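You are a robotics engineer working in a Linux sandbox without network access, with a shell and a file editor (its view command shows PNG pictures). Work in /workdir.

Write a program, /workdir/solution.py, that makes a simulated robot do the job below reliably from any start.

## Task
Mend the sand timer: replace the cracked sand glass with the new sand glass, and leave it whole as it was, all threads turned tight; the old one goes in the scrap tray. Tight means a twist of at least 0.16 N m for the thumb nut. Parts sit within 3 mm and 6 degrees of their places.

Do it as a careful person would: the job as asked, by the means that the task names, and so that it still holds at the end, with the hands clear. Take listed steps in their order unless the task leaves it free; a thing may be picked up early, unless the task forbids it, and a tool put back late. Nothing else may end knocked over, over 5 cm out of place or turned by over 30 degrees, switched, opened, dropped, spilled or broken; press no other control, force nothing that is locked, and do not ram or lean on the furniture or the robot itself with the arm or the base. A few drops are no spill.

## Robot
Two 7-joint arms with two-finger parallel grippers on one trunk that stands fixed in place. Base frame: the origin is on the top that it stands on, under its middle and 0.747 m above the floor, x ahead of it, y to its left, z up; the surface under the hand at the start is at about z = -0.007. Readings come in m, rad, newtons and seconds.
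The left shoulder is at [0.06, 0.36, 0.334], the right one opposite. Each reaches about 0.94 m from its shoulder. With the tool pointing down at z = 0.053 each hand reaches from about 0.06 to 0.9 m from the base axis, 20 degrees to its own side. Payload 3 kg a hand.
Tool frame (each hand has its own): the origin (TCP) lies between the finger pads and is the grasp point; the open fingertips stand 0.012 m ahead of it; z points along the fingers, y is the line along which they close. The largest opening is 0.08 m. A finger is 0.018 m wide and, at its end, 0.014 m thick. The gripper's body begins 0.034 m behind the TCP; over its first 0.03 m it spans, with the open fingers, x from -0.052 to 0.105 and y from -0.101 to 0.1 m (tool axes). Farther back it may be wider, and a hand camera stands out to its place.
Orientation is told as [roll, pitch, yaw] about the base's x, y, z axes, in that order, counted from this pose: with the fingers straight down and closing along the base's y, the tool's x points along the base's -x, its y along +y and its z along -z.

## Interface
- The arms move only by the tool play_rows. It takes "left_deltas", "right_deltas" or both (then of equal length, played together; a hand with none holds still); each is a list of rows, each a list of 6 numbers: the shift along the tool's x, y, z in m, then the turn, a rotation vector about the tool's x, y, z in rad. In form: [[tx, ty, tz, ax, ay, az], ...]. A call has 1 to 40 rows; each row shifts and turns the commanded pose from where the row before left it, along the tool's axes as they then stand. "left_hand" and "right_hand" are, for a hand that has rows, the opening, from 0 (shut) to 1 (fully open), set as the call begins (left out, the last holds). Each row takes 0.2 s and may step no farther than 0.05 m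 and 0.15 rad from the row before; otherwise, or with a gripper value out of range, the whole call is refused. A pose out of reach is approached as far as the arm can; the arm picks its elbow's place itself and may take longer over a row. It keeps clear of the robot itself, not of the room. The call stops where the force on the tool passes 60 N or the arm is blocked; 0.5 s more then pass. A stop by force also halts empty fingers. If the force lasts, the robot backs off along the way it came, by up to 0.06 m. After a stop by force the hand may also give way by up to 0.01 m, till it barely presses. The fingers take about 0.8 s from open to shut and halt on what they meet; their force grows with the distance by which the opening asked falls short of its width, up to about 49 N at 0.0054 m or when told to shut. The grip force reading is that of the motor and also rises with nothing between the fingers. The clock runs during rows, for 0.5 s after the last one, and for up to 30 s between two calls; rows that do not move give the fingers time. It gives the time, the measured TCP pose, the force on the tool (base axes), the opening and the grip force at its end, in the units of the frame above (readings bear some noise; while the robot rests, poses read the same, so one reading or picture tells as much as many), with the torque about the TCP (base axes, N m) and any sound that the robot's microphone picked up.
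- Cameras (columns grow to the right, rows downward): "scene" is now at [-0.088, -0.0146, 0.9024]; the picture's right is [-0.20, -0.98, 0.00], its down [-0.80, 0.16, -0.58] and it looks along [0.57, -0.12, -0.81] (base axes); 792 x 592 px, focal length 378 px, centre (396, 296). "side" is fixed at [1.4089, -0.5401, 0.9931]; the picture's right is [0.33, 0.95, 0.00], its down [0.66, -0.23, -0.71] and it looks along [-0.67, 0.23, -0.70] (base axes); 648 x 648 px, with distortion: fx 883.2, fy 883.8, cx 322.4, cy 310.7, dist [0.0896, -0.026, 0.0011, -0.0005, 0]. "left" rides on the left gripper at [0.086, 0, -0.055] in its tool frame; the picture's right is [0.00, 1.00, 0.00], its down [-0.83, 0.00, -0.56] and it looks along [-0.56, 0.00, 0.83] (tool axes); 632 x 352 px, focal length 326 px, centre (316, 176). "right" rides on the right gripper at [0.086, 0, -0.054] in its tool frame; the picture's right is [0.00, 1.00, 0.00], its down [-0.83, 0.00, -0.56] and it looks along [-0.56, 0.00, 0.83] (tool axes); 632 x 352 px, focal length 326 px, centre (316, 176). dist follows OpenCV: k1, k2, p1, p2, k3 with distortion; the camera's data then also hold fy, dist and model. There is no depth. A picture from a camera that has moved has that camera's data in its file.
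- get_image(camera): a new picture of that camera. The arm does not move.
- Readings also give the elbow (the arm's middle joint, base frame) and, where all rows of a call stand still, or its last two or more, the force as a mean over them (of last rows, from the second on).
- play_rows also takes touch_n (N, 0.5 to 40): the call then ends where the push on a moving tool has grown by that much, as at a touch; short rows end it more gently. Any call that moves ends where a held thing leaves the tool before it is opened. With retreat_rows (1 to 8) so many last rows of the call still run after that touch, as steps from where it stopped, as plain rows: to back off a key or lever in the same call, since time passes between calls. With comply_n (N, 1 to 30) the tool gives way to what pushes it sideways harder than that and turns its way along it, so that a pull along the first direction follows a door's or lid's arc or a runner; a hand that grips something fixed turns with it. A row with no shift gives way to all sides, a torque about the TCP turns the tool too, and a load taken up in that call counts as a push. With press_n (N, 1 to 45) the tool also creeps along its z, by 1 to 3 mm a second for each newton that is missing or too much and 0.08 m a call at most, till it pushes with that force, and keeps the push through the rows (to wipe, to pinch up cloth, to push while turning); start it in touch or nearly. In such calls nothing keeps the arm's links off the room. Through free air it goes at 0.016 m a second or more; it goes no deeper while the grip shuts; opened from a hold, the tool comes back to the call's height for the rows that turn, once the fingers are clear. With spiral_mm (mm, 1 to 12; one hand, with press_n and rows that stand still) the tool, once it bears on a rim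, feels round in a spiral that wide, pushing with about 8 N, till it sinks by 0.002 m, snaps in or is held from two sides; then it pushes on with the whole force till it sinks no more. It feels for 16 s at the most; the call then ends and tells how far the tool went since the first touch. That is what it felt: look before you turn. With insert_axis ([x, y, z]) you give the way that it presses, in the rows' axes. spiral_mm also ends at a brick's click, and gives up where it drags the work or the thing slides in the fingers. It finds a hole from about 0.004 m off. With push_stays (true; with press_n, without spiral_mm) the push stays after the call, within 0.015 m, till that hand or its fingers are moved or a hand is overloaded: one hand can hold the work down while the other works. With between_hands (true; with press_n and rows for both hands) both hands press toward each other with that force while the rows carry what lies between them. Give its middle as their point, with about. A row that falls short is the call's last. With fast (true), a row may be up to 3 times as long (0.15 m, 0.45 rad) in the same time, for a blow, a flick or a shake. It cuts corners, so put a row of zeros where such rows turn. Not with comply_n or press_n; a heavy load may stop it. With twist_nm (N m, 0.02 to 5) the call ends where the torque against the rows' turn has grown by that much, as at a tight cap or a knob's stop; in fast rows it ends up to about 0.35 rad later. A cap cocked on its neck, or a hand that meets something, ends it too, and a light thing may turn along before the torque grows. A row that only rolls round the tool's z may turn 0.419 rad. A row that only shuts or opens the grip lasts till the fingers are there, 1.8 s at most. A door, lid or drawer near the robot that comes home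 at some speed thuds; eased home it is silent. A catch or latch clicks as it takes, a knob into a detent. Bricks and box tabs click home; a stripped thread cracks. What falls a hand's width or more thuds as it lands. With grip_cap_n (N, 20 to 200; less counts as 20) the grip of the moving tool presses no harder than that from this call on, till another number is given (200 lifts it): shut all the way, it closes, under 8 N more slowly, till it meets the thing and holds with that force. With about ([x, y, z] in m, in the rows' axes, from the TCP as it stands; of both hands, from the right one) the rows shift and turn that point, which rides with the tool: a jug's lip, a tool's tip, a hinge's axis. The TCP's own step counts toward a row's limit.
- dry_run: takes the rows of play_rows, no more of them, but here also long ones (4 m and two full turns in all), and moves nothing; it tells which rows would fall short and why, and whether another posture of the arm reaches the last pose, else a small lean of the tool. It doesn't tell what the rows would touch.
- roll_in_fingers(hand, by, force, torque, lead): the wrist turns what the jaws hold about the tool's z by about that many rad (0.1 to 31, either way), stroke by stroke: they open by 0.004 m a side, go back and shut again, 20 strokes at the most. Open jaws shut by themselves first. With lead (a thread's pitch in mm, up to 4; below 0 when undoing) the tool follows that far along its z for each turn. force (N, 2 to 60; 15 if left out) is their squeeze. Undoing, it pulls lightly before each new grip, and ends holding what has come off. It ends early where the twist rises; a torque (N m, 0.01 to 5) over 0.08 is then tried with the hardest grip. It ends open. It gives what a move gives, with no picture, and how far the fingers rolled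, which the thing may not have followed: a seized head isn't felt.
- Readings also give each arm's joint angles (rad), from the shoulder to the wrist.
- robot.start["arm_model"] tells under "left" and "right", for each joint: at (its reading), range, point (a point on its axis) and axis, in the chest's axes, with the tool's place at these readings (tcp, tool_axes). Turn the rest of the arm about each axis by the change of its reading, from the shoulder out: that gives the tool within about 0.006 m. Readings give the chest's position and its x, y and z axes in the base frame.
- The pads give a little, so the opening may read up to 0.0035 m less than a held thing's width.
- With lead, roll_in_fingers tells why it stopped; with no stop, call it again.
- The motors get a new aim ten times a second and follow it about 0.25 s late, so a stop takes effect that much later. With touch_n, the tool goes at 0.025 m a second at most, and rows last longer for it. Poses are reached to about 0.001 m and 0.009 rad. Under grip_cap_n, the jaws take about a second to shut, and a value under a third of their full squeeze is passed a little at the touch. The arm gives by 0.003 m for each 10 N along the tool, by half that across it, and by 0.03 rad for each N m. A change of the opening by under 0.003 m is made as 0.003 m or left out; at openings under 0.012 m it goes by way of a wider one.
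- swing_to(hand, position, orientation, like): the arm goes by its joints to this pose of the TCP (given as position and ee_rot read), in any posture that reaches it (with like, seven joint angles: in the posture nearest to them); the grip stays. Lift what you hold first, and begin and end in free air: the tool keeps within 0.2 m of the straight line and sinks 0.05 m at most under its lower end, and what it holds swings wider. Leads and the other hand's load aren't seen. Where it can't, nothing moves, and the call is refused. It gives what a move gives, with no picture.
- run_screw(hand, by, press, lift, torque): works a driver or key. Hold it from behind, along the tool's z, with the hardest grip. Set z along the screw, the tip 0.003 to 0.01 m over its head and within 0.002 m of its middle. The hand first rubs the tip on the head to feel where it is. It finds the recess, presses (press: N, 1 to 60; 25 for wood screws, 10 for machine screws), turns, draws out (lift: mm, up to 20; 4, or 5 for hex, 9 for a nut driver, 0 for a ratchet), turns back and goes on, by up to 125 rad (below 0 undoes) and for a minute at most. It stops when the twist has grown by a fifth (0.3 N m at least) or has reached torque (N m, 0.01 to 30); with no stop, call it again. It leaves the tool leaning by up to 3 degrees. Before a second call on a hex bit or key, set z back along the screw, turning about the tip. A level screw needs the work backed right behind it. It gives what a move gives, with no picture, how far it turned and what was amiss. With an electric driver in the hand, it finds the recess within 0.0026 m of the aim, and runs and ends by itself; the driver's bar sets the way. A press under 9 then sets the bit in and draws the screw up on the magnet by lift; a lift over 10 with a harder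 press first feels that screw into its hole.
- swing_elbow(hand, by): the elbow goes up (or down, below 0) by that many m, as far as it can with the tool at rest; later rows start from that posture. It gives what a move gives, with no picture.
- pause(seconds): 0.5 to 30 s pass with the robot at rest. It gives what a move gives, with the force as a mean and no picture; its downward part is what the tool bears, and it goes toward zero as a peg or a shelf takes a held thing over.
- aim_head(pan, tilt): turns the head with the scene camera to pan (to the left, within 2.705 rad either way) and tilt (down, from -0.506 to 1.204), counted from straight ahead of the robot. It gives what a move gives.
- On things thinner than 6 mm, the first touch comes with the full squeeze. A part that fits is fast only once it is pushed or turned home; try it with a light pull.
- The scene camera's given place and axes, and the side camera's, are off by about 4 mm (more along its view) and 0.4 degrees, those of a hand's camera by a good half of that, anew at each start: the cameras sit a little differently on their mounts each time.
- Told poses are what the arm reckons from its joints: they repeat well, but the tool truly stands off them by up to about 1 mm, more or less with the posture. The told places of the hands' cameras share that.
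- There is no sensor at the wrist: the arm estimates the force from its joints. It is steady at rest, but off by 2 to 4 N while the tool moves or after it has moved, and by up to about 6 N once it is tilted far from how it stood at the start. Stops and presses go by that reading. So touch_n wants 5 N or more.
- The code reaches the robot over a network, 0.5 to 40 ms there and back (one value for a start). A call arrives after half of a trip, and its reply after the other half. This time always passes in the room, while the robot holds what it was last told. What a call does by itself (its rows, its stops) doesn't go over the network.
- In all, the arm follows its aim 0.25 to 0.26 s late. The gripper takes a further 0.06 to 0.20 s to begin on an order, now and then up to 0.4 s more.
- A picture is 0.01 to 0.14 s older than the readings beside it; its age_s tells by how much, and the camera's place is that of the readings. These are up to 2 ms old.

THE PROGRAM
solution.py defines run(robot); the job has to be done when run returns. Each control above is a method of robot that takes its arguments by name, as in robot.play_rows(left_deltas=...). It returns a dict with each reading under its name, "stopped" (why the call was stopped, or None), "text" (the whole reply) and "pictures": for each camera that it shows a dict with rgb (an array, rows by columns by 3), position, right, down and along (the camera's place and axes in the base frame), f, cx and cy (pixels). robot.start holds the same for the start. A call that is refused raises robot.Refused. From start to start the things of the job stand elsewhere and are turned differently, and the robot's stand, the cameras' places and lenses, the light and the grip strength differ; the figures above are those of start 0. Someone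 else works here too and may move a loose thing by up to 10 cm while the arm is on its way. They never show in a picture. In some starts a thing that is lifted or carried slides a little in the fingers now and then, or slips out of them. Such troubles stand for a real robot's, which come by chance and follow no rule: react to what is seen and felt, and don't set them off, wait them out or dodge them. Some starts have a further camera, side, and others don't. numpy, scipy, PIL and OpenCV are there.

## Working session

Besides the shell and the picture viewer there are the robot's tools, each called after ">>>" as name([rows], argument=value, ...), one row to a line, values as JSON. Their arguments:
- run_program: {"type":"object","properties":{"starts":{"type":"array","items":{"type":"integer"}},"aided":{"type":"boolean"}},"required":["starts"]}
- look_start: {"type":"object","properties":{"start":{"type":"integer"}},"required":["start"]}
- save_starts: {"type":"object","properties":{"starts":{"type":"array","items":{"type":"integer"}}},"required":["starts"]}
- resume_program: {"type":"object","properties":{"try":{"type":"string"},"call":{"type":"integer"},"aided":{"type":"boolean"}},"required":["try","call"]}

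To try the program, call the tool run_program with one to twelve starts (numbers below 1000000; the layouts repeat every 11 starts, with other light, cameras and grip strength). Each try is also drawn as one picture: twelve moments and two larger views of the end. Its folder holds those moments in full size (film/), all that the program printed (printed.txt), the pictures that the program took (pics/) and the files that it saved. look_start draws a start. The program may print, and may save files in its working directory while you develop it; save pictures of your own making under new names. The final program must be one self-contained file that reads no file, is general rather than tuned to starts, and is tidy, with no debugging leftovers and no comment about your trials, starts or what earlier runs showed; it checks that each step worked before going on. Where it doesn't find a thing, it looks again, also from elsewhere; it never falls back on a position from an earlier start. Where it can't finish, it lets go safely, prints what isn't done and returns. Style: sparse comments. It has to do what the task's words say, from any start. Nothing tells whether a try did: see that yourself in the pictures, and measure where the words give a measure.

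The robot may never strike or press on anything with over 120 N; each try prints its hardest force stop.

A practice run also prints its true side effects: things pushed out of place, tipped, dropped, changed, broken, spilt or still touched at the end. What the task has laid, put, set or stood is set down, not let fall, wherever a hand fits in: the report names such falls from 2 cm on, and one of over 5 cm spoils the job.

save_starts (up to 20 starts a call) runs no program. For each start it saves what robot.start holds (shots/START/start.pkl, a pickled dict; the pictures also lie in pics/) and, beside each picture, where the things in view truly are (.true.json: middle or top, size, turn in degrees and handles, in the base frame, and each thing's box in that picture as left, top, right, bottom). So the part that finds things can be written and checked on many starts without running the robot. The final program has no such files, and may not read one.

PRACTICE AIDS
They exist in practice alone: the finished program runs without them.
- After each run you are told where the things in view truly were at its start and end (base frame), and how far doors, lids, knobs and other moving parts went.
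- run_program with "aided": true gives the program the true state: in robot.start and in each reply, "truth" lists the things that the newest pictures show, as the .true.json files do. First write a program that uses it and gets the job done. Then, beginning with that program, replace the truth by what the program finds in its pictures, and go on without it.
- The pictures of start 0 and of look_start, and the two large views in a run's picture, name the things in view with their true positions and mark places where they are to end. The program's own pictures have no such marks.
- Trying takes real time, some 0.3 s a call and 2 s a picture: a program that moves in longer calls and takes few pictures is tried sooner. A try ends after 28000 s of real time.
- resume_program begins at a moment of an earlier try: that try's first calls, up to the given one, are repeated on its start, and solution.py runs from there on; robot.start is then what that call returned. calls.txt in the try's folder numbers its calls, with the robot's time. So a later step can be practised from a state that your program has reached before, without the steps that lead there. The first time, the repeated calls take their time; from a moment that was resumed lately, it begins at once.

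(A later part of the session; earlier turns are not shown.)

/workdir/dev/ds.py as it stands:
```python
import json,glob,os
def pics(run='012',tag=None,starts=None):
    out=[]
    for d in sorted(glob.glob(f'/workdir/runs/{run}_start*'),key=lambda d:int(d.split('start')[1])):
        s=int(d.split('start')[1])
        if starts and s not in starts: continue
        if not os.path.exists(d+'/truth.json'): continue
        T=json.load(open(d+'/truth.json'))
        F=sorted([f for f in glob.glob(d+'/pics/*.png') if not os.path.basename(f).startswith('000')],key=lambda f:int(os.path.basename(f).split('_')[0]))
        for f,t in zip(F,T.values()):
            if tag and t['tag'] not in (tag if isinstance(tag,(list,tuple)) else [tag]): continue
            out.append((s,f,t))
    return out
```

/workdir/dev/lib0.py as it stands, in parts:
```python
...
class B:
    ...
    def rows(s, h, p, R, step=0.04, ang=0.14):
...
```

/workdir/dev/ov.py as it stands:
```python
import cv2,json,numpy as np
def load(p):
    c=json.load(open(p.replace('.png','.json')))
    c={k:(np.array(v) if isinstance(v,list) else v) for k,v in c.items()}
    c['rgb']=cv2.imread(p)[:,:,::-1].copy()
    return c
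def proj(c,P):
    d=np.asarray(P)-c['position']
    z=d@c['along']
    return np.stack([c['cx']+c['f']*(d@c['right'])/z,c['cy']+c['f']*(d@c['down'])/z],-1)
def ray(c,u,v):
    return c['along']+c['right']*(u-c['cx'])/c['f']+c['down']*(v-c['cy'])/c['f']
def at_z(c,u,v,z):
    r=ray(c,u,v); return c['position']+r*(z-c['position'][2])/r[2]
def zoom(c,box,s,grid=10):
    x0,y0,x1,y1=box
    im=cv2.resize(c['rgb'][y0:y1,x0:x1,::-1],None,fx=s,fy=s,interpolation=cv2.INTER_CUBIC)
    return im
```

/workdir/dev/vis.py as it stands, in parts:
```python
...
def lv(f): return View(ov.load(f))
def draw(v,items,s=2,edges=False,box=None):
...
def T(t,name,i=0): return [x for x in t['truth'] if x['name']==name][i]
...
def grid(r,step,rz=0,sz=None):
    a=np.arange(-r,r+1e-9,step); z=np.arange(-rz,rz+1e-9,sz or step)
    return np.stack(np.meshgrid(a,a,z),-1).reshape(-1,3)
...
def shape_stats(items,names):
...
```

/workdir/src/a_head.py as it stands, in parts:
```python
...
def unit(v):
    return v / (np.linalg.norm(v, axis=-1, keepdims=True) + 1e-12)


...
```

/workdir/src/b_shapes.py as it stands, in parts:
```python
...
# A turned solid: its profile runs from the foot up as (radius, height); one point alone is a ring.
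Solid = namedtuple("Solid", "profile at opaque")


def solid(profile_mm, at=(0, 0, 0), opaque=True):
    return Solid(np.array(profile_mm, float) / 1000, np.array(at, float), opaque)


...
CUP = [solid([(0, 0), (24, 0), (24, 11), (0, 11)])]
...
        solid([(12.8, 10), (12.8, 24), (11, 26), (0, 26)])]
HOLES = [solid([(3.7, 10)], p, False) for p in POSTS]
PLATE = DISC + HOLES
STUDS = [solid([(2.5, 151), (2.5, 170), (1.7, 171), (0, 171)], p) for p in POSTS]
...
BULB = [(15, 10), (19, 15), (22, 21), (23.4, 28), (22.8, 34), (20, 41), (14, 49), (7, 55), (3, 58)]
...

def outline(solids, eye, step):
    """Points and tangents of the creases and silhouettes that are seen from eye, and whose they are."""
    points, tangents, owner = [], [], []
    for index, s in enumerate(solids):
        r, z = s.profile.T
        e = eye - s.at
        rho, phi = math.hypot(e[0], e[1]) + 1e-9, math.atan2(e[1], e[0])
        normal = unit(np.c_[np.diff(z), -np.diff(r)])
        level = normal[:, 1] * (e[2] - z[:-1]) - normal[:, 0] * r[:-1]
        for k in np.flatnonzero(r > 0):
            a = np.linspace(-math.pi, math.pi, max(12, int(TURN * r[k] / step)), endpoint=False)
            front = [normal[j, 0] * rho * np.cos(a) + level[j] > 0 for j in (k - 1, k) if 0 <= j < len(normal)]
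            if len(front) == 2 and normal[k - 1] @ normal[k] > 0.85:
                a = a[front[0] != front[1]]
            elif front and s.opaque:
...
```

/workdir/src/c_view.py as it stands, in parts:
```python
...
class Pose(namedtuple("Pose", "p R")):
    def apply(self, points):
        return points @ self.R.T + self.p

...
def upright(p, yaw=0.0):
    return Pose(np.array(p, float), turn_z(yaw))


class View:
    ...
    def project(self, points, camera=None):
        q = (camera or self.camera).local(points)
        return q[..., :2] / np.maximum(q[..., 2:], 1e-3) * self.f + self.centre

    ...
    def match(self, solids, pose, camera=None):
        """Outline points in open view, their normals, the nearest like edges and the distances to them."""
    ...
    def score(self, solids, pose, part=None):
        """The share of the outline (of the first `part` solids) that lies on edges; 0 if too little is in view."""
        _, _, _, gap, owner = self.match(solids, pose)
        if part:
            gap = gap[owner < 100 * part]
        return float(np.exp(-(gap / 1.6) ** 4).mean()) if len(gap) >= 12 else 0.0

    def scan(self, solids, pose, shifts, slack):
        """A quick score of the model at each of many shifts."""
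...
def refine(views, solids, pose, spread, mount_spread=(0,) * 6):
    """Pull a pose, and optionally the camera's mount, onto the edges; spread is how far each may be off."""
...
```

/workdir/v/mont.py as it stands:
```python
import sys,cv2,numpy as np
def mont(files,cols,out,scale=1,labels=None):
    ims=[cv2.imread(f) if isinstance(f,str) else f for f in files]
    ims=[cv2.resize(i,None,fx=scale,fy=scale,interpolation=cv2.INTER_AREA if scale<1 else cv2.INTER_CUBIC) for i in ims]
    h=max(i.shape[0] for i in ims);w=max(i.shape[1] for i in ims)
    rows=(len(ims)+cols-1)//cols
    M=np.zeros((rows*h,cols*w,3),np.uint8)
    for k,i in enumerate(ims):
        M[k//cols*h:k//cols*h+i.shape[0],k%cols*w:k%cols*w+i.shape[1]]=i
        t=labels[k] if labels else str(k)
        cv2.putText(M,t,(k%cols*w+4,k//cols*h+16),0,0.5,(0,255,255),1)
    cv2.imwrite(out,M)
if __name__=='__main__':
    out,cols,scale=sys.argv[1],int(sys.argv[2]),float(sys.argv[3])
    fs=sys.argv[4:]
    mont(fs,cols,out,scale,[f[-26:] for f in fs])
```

View /workdir/v/b.png

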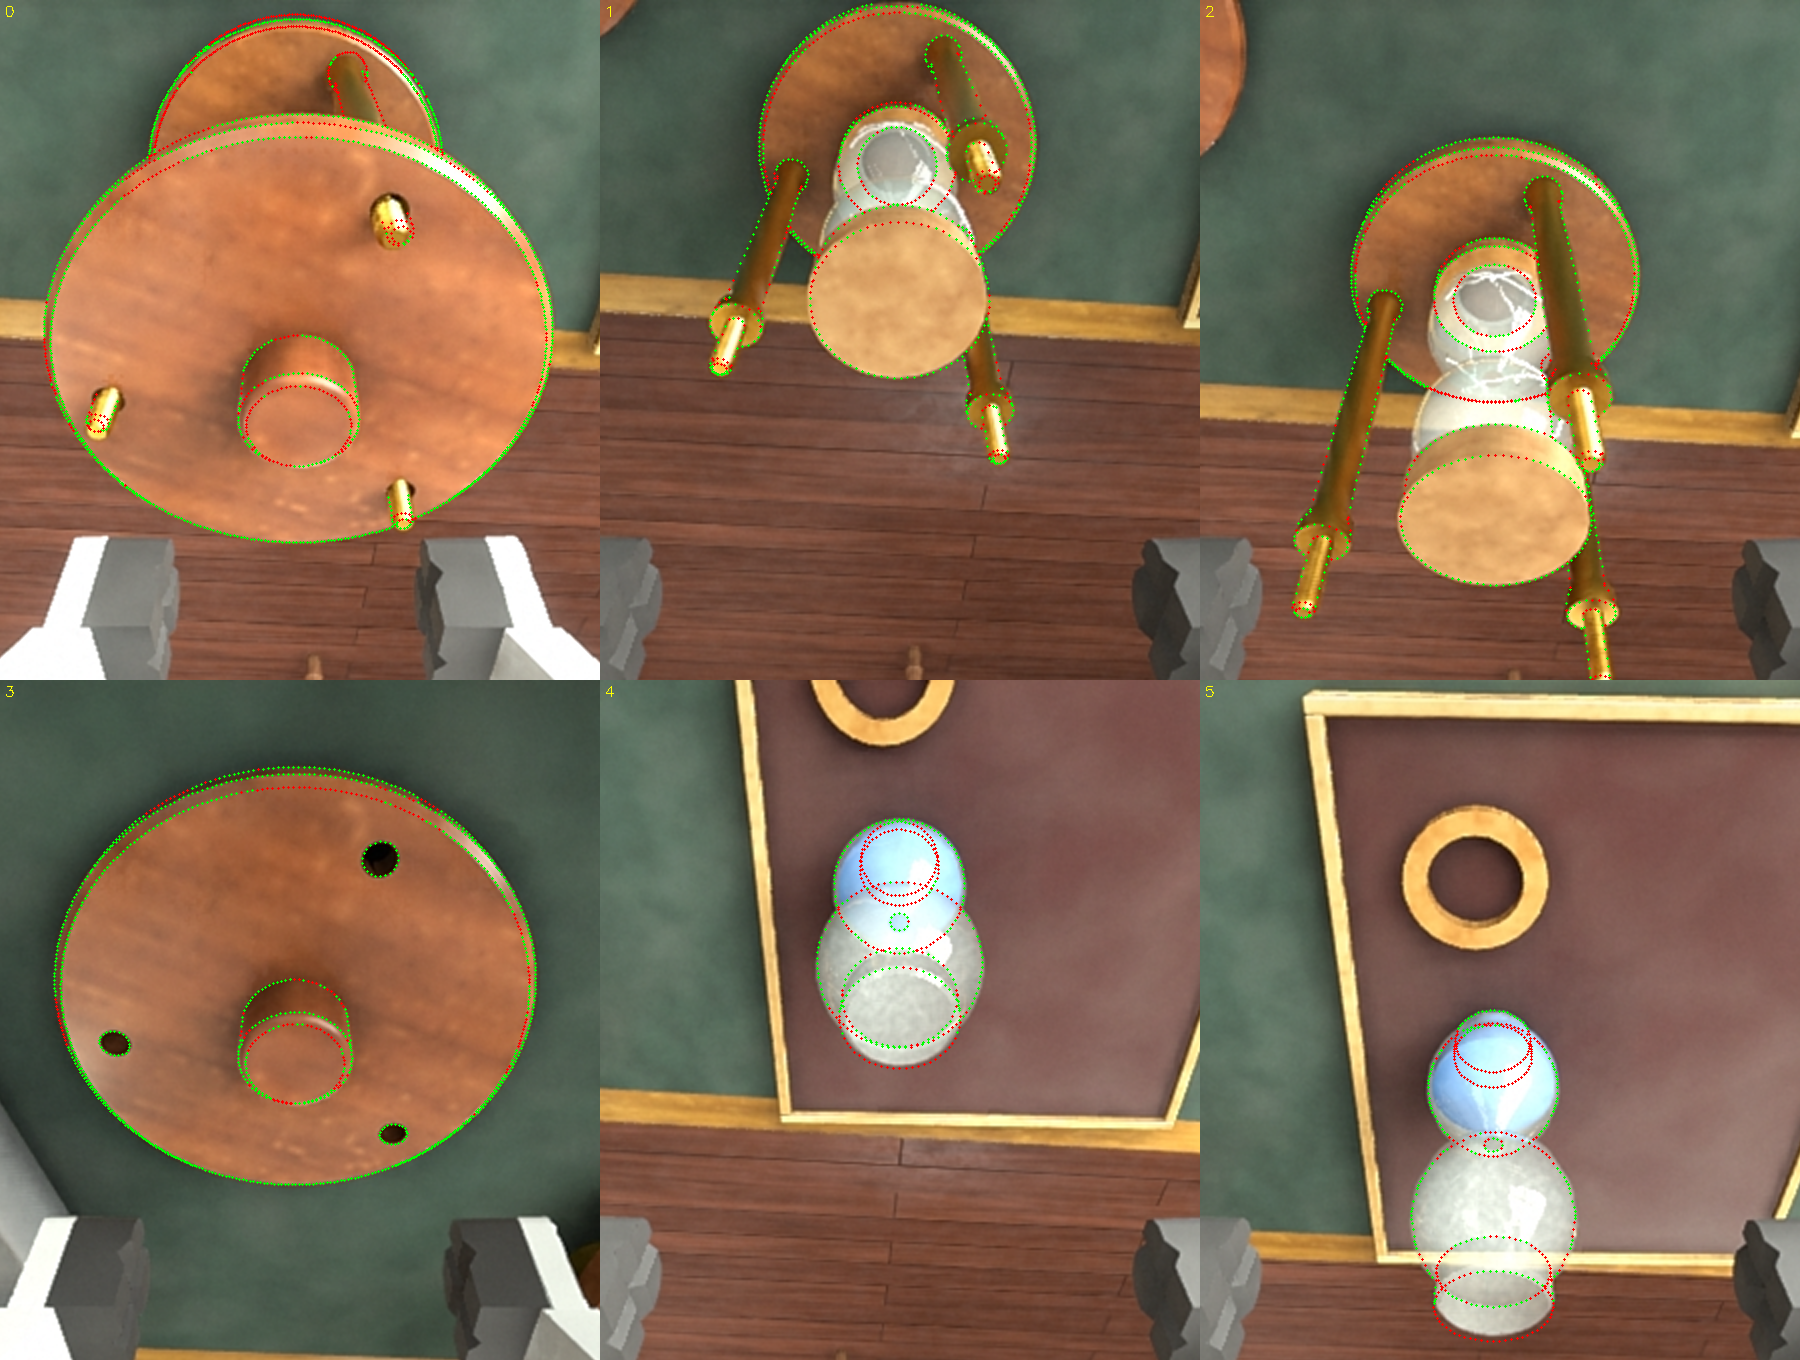

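```bash
cd /workdir; python3 - <<'E'
p='src/b_shapes.py'; s=open(p).read()
s=s.replace('''Solid = namedtuple("Solid", "profile at opaque")


def solid(profile_mm, at=(0, 0, 0), opaque=True):
    return Solid(np.array(profile_mm, float) / 1000, np.array(at, float), opaque)
''','''Solid = namedtuple("Solid", "profile at opaque drawn")


def solid(profile_mm, at=(0, 0, 0), opaque=True):
    return Solid(np.array(profile_mm, float) / 1000, np.array(at, float), opaque, True)


def blind(solids):
    """The same solids as things that only hide others."""
    return [s._replace(drawn=False) for s in solids]
''')
s=s.replace('''    for index, s in enumerate(solids):
        r, z''','''    for index, s in enumerate(solids):
        if not s.drawn:
            continue
        r, z''')
s=s.replace("(12.8, 10), (12.8, 24), (11, 26)","(12.9, 10), (12.9, 24.7), (11.6, 26)")
s=s.replace("(2.5, 151), (2.5, 170), (1.7, 171), (0, 171)","(2.6, 151), (2.6, 171), (0, 171)")
s=s.replace("(3.7, 10)","(3.6, 10)").replace("(24, 0), (24, 11)","(24.2, 0), (24.2, 11)")
s=s[:s.index("BULB =")]+'''BULB = [(14.8, 10), (18, 15), (21.6, 21), (23.4, 27), (23, 34), (20.5, 41), (14, 49), (7, 55), (3, 58)]
GLASS = [solid([(0, 0), (14.8, 0)] + BULB + [(r, 116 - z) for r, z in BULB[-2::-1]] + [(14.8, 116), (0, 116)],
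               opaque=False)]
SAND = [solid([(13.5, 1), (13.5, 10), (17, 15), (20.5, 21), (22.2, 27), (22, 32)])]
'''+s[s.index("\n\ndef outline"):]
open(p,'w').write(s)
E
cat > dev/cal3.py <<'E'
exec(open('/workdir/dev/vis.py').read())
S=GLASS+SAND; items=[]; ims=[]
for s,f,t in pics(tag=['glass','glass_near','glass_grip']):
    v=lv(f); p=upright(np.array(T(t,'new sand glass')['centre'])-[0,0,0.058])
    g=grid(0.009,0.001,0.009,0.0015); sc=v.scan(S,p,g,2.0); q=Pose(p.p+g[sc.argmax()],p.R)
    q=refine([v],S,q,[.003,.003,.003,0,0,0])[0]; items.append((v,S,q))
    print(s,t['tag'],np.round((q.p-p.p)*1000,1),'%.2f'%v.score(S,q),end=' | ' if t['tag']!='glass_grip' else '\n')
    if t['tag']=='glass_grip' and s in(0,5,7,9): ims.append(draw(v,[(S,q)],s=3,box=(230,90,400,345)))
shape_stats(items,['glass','sand']); mont(ims,4,'v/b.png',0.85)
E
python3 dev/cal3.py | sed 's/np.int64//'
```

```text
0 glass [-1.5  3.4  3. ] 0.46 | 0 glass [ 2.5 -1.7 -1.8] 0.55 | 0 glass_near [-1.6  3.3  1.2] 0.43 | 0 glass_grip [-2.   3.4  0.9] 0.39
1 glass [-3.1  2.5  5.7] 0.45 | 1 glass [2.5 1.7 1.4] 0.52 | 1 glass_near [-2.7  1.6 -0.1] 0.46 | 1 glass_grip [-3.2  2.6  2. ] 0.46
2 glass [-1.6  2.2 -1.3] 0.51 | 2 glass [ 2.5  1.9 -1.6] 0.56 | 2 glass_near [-0.9  2.2 -4.7] 0.45 | 2 glass_grip [-2.8  1.4 -1. ] 0.43
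4 glass [-2.9 -0.9  4.4] 0.51 | 4 glass [0.9 3.  5.9] 0.61 | 4 glass_near [-3.1 -1.2  5.7] 0.46 | 4 glass_grip [-3.3 -1.2  4.9] 0.46
5 glass [-1.7 -2.3  4.3] 0.53 | 5 glass [-1.6  3.1  5.8] 0.60 | 5 glass_near [-1.2 -2.6  0.3] 0.55 | 5 glass_grip [-2.3 -1.5  3. ] 0.52
6 glass [0.1 1.9 5.6] 0.46 | 6 glass [ 1.6 -1.2  5.6] 0.55 | 6 glass_near [0.6 1.7 2. ] 0.49 | 6 glass_grip [-0.9  2.7  5.2] 0.45
7 glass [-3.1  1.6  3.8] 0.49 | 7 glass [1.3 2.7 3.3] 0.53 | 7 glass_near [-2.9  1.4  1.6] 0.48 | 7 glass_grip [-2.8  1.1  1.1] 0.45
8 glass [0.9 0.1 1.2] 0.49 | 8 glass [-1.2 -0.9 -1. ] 0.58 | 8 glass_near [ 0.8 -0.3 -2.2] 0.48 | 8 glass_grip [-0.8  1.1  1.5] 0.48
9 glass [-0.1  2.7  2.1] 0.54 | 9 glass [2.9 0.4 2.3] 0.62 | 9 glass_near [-0.8  2.7  2.2] 0.48 | 9 glass_grip [-1.4  2.6  2.1] 0.45
10 glass [-3.2 -1.6  2.2] 0.47 | 10 glass [1.7 4.3 2.9] 0.57 | 10 glass_near [-3.6 -1.3  2.2] 0.45 | 10 glass_grip [-4.3 -1.5  2.1] 0.42
14 glass [-0.6  0.2  4.4] 0.44 | 14 glass [0.5 0.5 8.4] 0.48 | 14 glass_near [-2.1  0.2  7.5] 0.43 | 14 glass_grip [-1.9 -0.1  6.9] 0.43
18 glass [-0.7  1.4 -0.2] 0.42 | 18 glass [1.8 1.8 2.1] 0.53 | 18 glass_near [-0.9  1.6 -0.9] 0.45 | 18 glass_grip [-2.   1.1  1.7] 0.41
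('glass', (1), (14.8, 0.0)) 643 hit 0.40 dr 3.77 dz 12.78 mad 0.58
('glass', (4), (21.6, 21.0)) 444 hit 1.00 dr -0.34 dz -1.39 mad 0.21
('glass', (5), (23.4, 27.0)) 1703 hit 0.95 dr -0.30 dz -1.25 mad 0.30
('glass', (6), (23.0, 34.0)) 1052 hit 0.71 dr -0.04 dz -0.03 mad 0.40
('glass', (7), (20.5, 41.0)) 1353 hit 0.18 dr -0.74 dz 2.17 mad 0.48
('glass', (8), (14.0, 49.0)) 13 few
('glass', (10), (3.0, 58.0)) 635 hit 0.79 dr 0.30 dz 0.64 mad 0.23
('glass', (13), (20.5, 75.0)) 593 hit 0.47 dr -1.30 dz -2.29 mad 0.41
('glass', (14), (23.0, 82.0)) 1153 hit 0.63 dr 0.02 dz 1.01 mad 0.27
('glass', (15), (23.4, 89.0)) 878 hit 0.83 dr -0.26 dz 2.01 mad 0.36
('glass', (16), (21.6, 95.0)) 841 hit 0.37 dr 1.91 dz -3.44 mad 0.82
('glass', (17), (18.0, 101.0)) 167 hit 0.27 dr -0.08 dz -0.02 mad 0.23
('glass', (18), (14.8, 106.0)) 3050 hit 0.47 dr -0.08 dz 0.03 mad 0.41
('glass', (19), (14.8, 116.0)) 3037 hit 0.42 dr 0.04 dz -0.15 mad 0.77
('glass', (54), (21.6, 21.0)) 48 hit 1.00 dr 0.04 dz -0.01 mad 0.19
('glass', (55), (23.4, 27.0)) 152 hit 0.94 dr -0.11 dz -0.01 mad 0.37
('glass', (56), (23.0, 34.0)) 156 hit 0.53 dr 0.03 dz 0.01 mad 0.25
('glass', (57), (20.5, 41.0)) 6 few
('glass', (63), (20.5, 75.0)) 100 hit 0.59 dr -0.39 dz 0.09 mad 0.32
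('glass', (64), (23.0, 82.0)) 176 hit 0.85 dr -0.12 dz 0.01 mad 0.33
('glass', (65), (23.4, 89.0)) 168 hit 0.64 dr 0.40 dz 0.07 mad 0.61
('glass', (66), (21.6, 95.0)) 174 hit 0.18 dr -0.04 dz -0.02 mad 0.53
('glass', (67), (18.0, 101.0)) 128 hit 0.05 dr -0.12 dz -0.07 mad 1.07
('glass', (68), (14.8, 106.0)) 338 hit 0.60 dr -0.07 dz 0.00 mad 0.47
('sand', (0), (13.5, 1.0)) 299 hit 0.47 dr 4.88 dz 11.37 mad 0.37
('sand', (3), (20.5, 21.0)) 497 hit 0.10 dr 0.77 dz -1.21 mad 0.22
('sand', (4), (22.2, 27.0)) 1506 hit 0.53 dr 0.77 dz -1.03 mad 0.41
('sand', (5), (22.0, 32.0)) 2028 hit 0.49 dr 0.81 dz 2.06 mad 0.61
('sand', (53), (20.5, 21.0)) 48 hit 0.12 dr 1.09 dz -0.05 mad 0.24
('sand', (54), (22.2, 27.0)) 120 hit 0.56 dr 0.89 dz 0.01 mad 0.44
```

View /workdir/v/b.png

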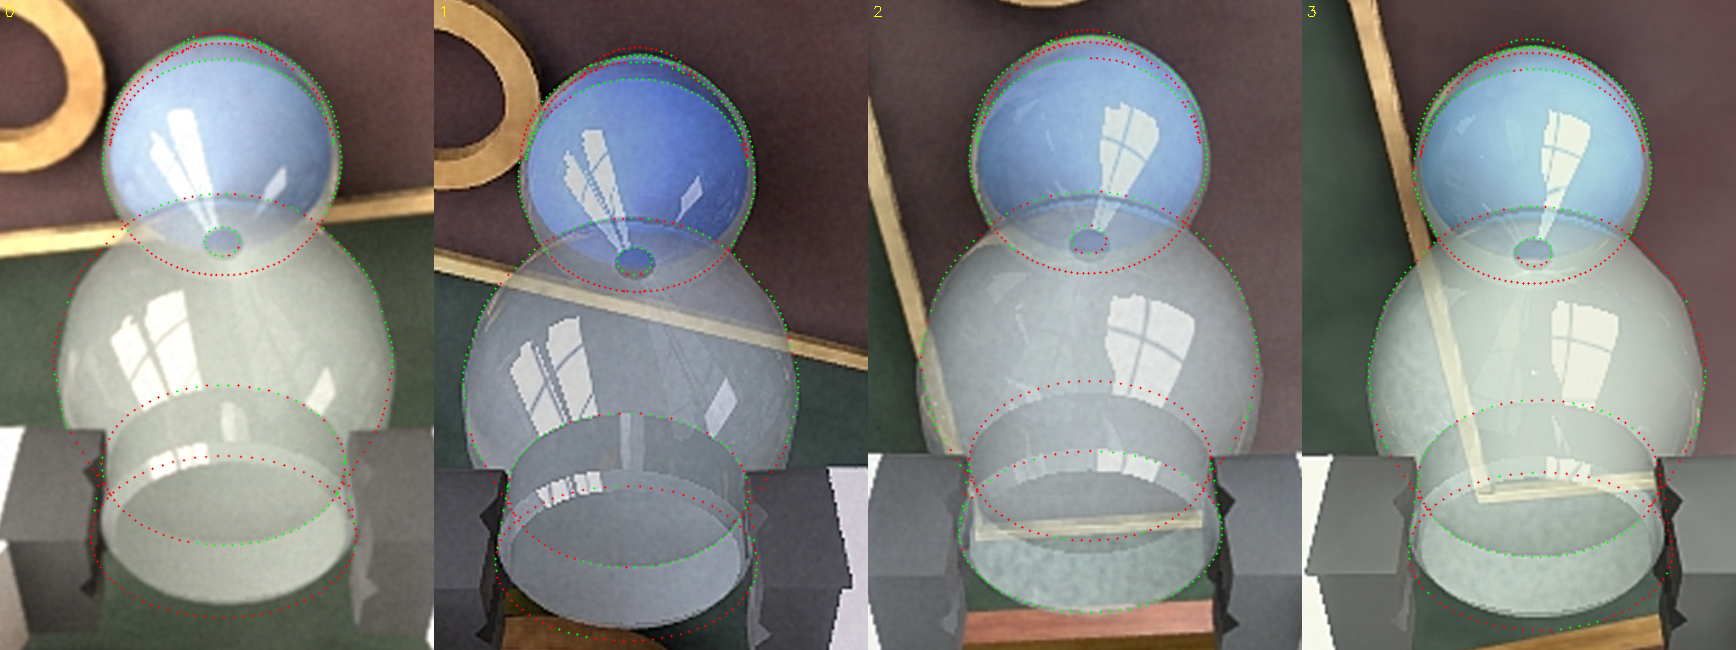

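```bash
cd /workdir; cat > dev/cal4.py <<'E'
exec(open('/workdir/dev/vis.py').read())
Z=np.array([10,14,19,24,29,34,40,47,54,58.]); Rr=np.array([14.8,17.8,21.3,23,23.3,22.7,20.3,15,7.5,3.2]); sand=np.array([22.,33.])
def model():
    B=list(zip(Rr,Z))
    return [solid([(14.8,2)]+B+[(r,116-z) for r,z in B[-2::-1]]+[(14.8,114),(13,116),(0,116)],opaque=False),solid([tuple(sand)],opaque=False)]+blind([solid([(13.5, 1), (13.5, 10), (17, 15), (20.5, 21), (22.2, 27), (22, 32)])])
it=[]
for s,f,t in pics(tag=['glass','glass_near','glass_grip']):
    v=lv(f); v.covered[262:,:272 if t['tag']=='glass_grip' else 250]=1; v.covered[262:,360 if t['tag']=='glass_grip' else 382:]=1
    it.append([v,upright(np.array(T(t,'new sand glass')['centre'])-[0,0,0.058])])
for rnd in range(4):
    S=model(); rows=[]; rs=[]; sc_=[]
    for x in it:
        v,p=x
        if rnd in(0,2):
            g=grid(0.007,0.001,0.009,0.0015); sc=v.scan(S,p,g,2.0); p=Pose(p.p+g[sc.argmax()],p.R)
        q=x[1]=refine([v],S,p,[.003,.003,.003,0,0,0])[0]; sc_.append(v.score(S,q))
        pts,n,e,gap,o=v.match(S,q); u=v.project(q.apply(pts)); res=((e-u)*n).sum(1); rad=unit(pts*[1,1,0])
        jr=((v.project(q.apply(pts+1e-3*rad))-u)*n).sum(1); jz=((v.project(q.apply(pts+1e-3*UP))-u)*n).sum(1)
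        z=pts[:,2]*1000; z=np.minimum(z,116-z)
        W=np.stack([np.interp(z,Z,np.eye(len(Z))[k]) for k in range(len(Z))],1)*jr[:,None]*(o<100)[:,None]*(z>9.9)[:,None]
        W=np.c_[W,jr*(o>=100),jz*(o>=100)]
        ok=gap<3.2; rows.append(W[ok]); rs.append(res[ok])
    A=np.concatenate(rows); b=np.concatenate(rs)
    d=least_squares(lambda x:np.r_[A@x-b,x*2,np.diff(x[:-2])*3],np.zeros(len(Z)+2),loss='cauchy',f_scale=0.8).x
    Rr=Rr+d[:-2]; sand=sand+d[-2:]; print(np.mean(sc_),np.round(Rr,1),sand)
S=model(); shape_stats([(v,S,q) for v,q in it],['glass','sand'])
mont([draw(v,[(S,q)],s=3,box=(230,60,400,345)) for v,q in (it[3],it[19],it[26],it[33])],4,'v/b.png',0.85)
E
python3 dev/cal4.py | sed 's/np.int64//' | grep -v -E "\((5|6|7)[0-9]\)"
```

```text
0.5504918933204873 [14.7 17.4 21.6 22.9 23.2 22.8 20.7 15.8  7.6  3.3] [22.31258126 31.88670261]
0.5714014561628928 [14.7 17.4 21.6 22.9 23.2 22.9 20.8 16.6  7.7  3.3] [22.34868338 31.24299244]
0.5754938831129027 [14.8 17.4 21.6 23.  23.2 22.9 20.9 16.9  7.8  3.3] [22.32673751 30.72282226]
0.5799258541927185 [14.8 17.5 21.6 23.  23.2 22.9 20.9 17.2  7.9  3.3] [22.36924082 30.78152867]
('glass', (0), (14.8, 2.0)) 475 hit 0.48 dr 4.43 dz 11.02 mad 0.22
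('glass', (3), (21.64, 19.0)) 546 hit 1.00 dr -0.60 dz -1.44 mad 0.21
('glass', (4), (22.97, 24.0)) 1232 hit 0.98 dr 0.10 dz 0.75 mad 0.22
('glass', (5), (23.18, 29.0)) 316 hit 0.96 dr -0.04 dz -0.05 mad 0.32
('glass', (6), (22.94, 34.0)) 970 hit 0.73 dr 0.09 dz -0.34 mad 0.37
('glass', (7), (20.95, 40.0)) 856 hit 0.32 dr -0.73 dz 1.87 mad 0.39
('glass', (8), (17.2, 47.0)) 522 hit 0.11 dr 1.51 dz -2.13 mad 0.53
('glass', (10), (3.33, 58.0)) 674 hit 0.91 dr 0.01 dz 0.19 mad 0.15
('glass', (12), (17.2, 69.0)) 188 hit 0.64 dr 1.73 dz 2.55 mad 0.19
('glass', (13), (20.95, 76.0)) 494 hit 0.51 dr -1.39 dz -3.32 mad 0.33
('glass', (14), (22.94, 82.0)) 1042 hit 0.70 dr 0.17 dz 0.84 mad 0.18
('glass', (15), (23.18, 87.0)) 226 hit 0.92 dr -0.02 dz 0.04 mad 0.12
('glass', (16), (22.97, 92.0)) 516 hit 0.93 dr 0.07 dz -0.28 mad 0.14
('glass', (17), (21.64, 97.0)) 1172 hit 0.53 dr -0.44 dz 1.28 mad 0.27
('glass', (18), (17.47, 102.0)) 105 hit 0.26 dr -4.97 dz 6.61 mad 0.31
('glass', (19), (14.77, 106.0)) 2862 hit 0.61 dr 0.00 dz 0.04 mad 0.25
('glass', (20), (14.8, 114.0)) 2773 hit 0.81 dr -0.01 dz -0.03 mad 0.32
('glass', (21), (13.0, 116.0)) 2537 hit 0.52 dr 0.37 dz -0.48 mad 0.36
('sand', (0), (22.37, 30.78)) 4490 hit 0.46 dr -0.10 dz -0.08 mad 0.88
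```

View /workdir/v/b.png

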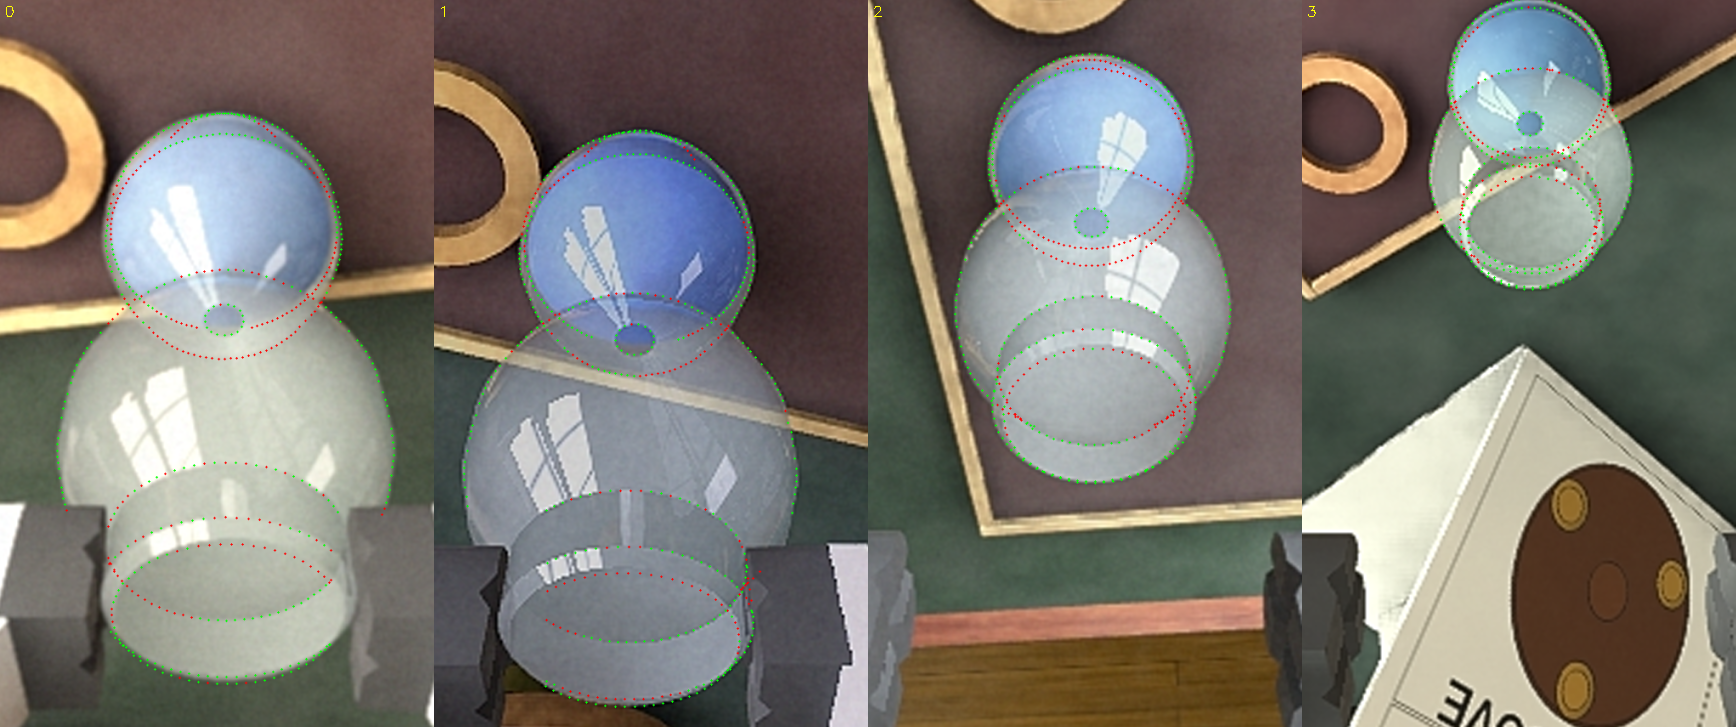

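```bash
cd /workdir && ls . src dev v runs && cat src/a_head.py src/b_shapes.py
```

```text
.:
dev
pics
runs
shots
solution.py
src
start0
v

dev:
cal1.py
cal2.py
cal3.py
cal4.py
ds.py
e1.py
e10.py
e2.py
e3.py
e4.py
e5.py
e6.py
e7.py
e8.py
e9.py
lib0.py
lib1.py
mounts.pkl
ov.py
vis.py

runs:
002_start3
003_start3
004_start3
005_start0
005_start3
005_start6
006_start3
007_start3
008_start3
009_start3
010_start0
010_start3
010_start6
011_start1
011_start2
011_start3
011_start6
012_start0
012_start1
012_start10
012_start14
012_start18
012_start2
012_start4
012_start5
012_start6
012_start7
012_start8
012_start9

src:
a_head.py
b_shapes.py
c_view.py

v:
a.png
b.png
c.png
lg.sh
mont.py
"""Replace the cracked glass of a sand timer with the new one and screw the timer together again."""
import math
from collections import namedtuple

import cv2
import numpy as np
from scipy import ndimage
from scipy.optimize import least_squares
from scipy.spatial import cKDTree
from scipy.spatial.transform import Rotation

TURN = 2 * math.pi
UP = np.array([0.0, 0.0, 1.0])


def turn_z(angle):
    return Rotation.from_rotvec([0, 0, angle]).as_matrix()


def unit(v):
    return v / (np.linalg.norm(v, axis=-1, keepdims=True) + 1e-12)


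def wrap(angle, period=TURN):
    return (angle + period / 2) % period - period / 2


# ---------------------------------------------------------------- shapes

# A turned solid: its profile runs from the foot up as (radius, height); one point alone is a ring.
Solid = namedtuple("Solid", "profile at opaque drawn")


def solid(profile_mm, at=(0, 0, 0), opaque=True):
    return Solid(np.array(profile_mm, float) / 1000, np.array(at, float), opaque, True)


def blind(solids):
    """The same solids as things that only hide others."""
    return [s._replace(drawn=False) for s in solids]


def moved(solids, by):
    return [s._replace(at=s.at + by) for s in solids]


POSTS = [0.045 * np.array([math.cos(k * TURN / 3), math.sin(k * TURN / 3), 0]) for k in range(3)]
SEAT_Z, CUP_Z, PLATE_Z, NUT_Z, STUD_Z = 0.030, 0.139, 0.151, 0.161, 0.171
NUT_H, CUP_H, PLATE_H, GLASS_H = 0.020, 0.011, 0.026, 0.116

NUT = [solid([(0, 0), (11.5, 0), (11.5, 16), (8, 20), (0, 20)])]
CUP = [solid([(0, 0), (24.2, 0), (24.2, 11), (0, 11)])]
DISC = [solid([(0, 0), (55.8, 0), (57.8, 2), (57.8, 8), (55.8, 10), (0, 10)]),
        solid([(12.9, 10), (12.9, 24.7), (11.6, 26), (0, 26)])]
HOLES = [solid([(3.6, 10)], p, False) for p in POSTS]
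PLATE = DISC + HOLES
STUDS = [solid([(2.6, 151), (2.6, 171), (0, 171)], p) for p in POSTS]
BASE = [solid([(0, 16), (58, 16), (58, 28), (56, 30), (0, 30)]),
        solid([(24, 30), (24, 37), (16.2, 37)])]
FRAME = BASE + STUDS + [solid([(6.8, 30), (6.8, 34), (5.1, 38), (5.1, 143), (6.8, 147), (6.8, 151), (0, 151)], p)
                        for p in POSTS]
BULB = [(14.8, 10), (18, 15), (21.6, 21), (23.4, 27), (23, 34), (20.5, 41), (14, 49), (7, 55), (3, 58)]
GLASS = [solid([(0, 0), (14.8, 0)] + BULB + [(r, 116 - z) for r, z in BULB[-2::-1]] + [(14.8, 116), (0, 116)],
               opaque=False)]
SAND = [solid([(13.5, 1), (13.5, 10), (17, 15), (20.5, 21), (22.2, 27), (22, 32)])]


def outline(solids, eye, step):
    """Points and tangents of the creases and silhouettes that are seen from eye, and whose they are."""
    points, tangents, owner = [], [], []
    for index, s in enumerate(solids):
        if not s.drawn:
            continue
        r, z = s.profile.T
        e = eye - s.at
        rho, phi = math.hypot(e[0], e[1]) + 1e-9, math.atan2(e[1], e[0])
        normal = unit(np.c_[np.diff(z), -np.diff(r)])
        level = normal[:, 1] * (e[2] - z[:-1]) - normal[:, 0] * r[:-1]
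        for k in np.flatnonzero(r > 0):
            a = np.linspace(-math.pi, math.pi, max(12, int(TURN * r[k] / step)), endpoint=False)
            front = [normal[j, 0] * rho * np.cos(a) + level[j] > 0 for j in (k - 1, k) if 0 <= j < len(normal)]
            if len(front) == 2 and normal[k - 1] @ normal[k] > 0.85:
                a = a[front[0] != front[1]]
            elif front and s.opaque:
                a = a[front[0] | front[-1]]
            c, n = np.cos(a + phi), np.sin(a + phi)
            points.append(s.at + np.c_[r[k] * c, r[k] * n, np.full(len(a), z[k])])
            tangents.append(np.c_[-n, c, 0 * a])
            owner.append(np.full(len(a), index * 100 + k))
        for j in np.flatnonzero(np.abs(level) < np.abs(normal[:, 0]) * rho):
            half = math.acos(-level[j] / (normal[j, 0] * rho))
            for a in (phi - half, phi + half):
                ends = s.at + np.c_[r[j:j + 2] * math.cos(a), r[j:j + 2] * math.sin(a), z[j:j + 2]]
                side = ends[1] - ends[0]
                count = max(1, int(np.linalg.norm(np.cross(side, unit(eye - ends[0]))) / step))
                points.append(ends[0] + np.outer((np.arange(count) + 0.5) / count, side))
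                tangents.append(np.tile(unit(side), (count, 1)))
                owner.append(np.full(count, index * 100 + 50 + j))
    points, tangents, owner = (np.concatenate(v) for v in (points, tangents, owner))
    seen = ~hidden(points, solids, eye)
    return points[seen], tangents[seen], owner[seen]


def hidden(points, solids, eye):
    """Which points lie behind the opaque solids, each taken as a stack of slightly smaller drums."""
    ray = eye - points
    ray[np.abs(ray[:, 2]) < 1e-9, 2] = 1e-9
    flat = (ray[:, :2] ** 2).sum(1) + 1e-12
    out = np.zeros(len(points), bool)
    for s in solids:
        q = points - s.at
        nearest = -(q[:, :2] * ray[:, :2]).sum(1) / flat
        for (r0, z0), (r1, z1) in zip(s.profile[:-1], s.profile[1:]):
            if s.opaque and z1 - z0 > 0.001:
                t0, t1 = (z0 + 3e-4 - q[:, 2]) / ray[:, 2], (z1 - 3e-4 - q[:, 2]) / ray[:, 2]
                low, high = np.maximum(np.minimum(t0, t1), 0), np.minimum(np.maximum(t0, t1), 1)
                at = q[:, :2] + ray[:, :2] * np.clip(nearest, low, high)[:, None]
                out |= (low < high) & (np.hypot(*at.T) < min(r0, r1) - 3e-4)
    return out
```

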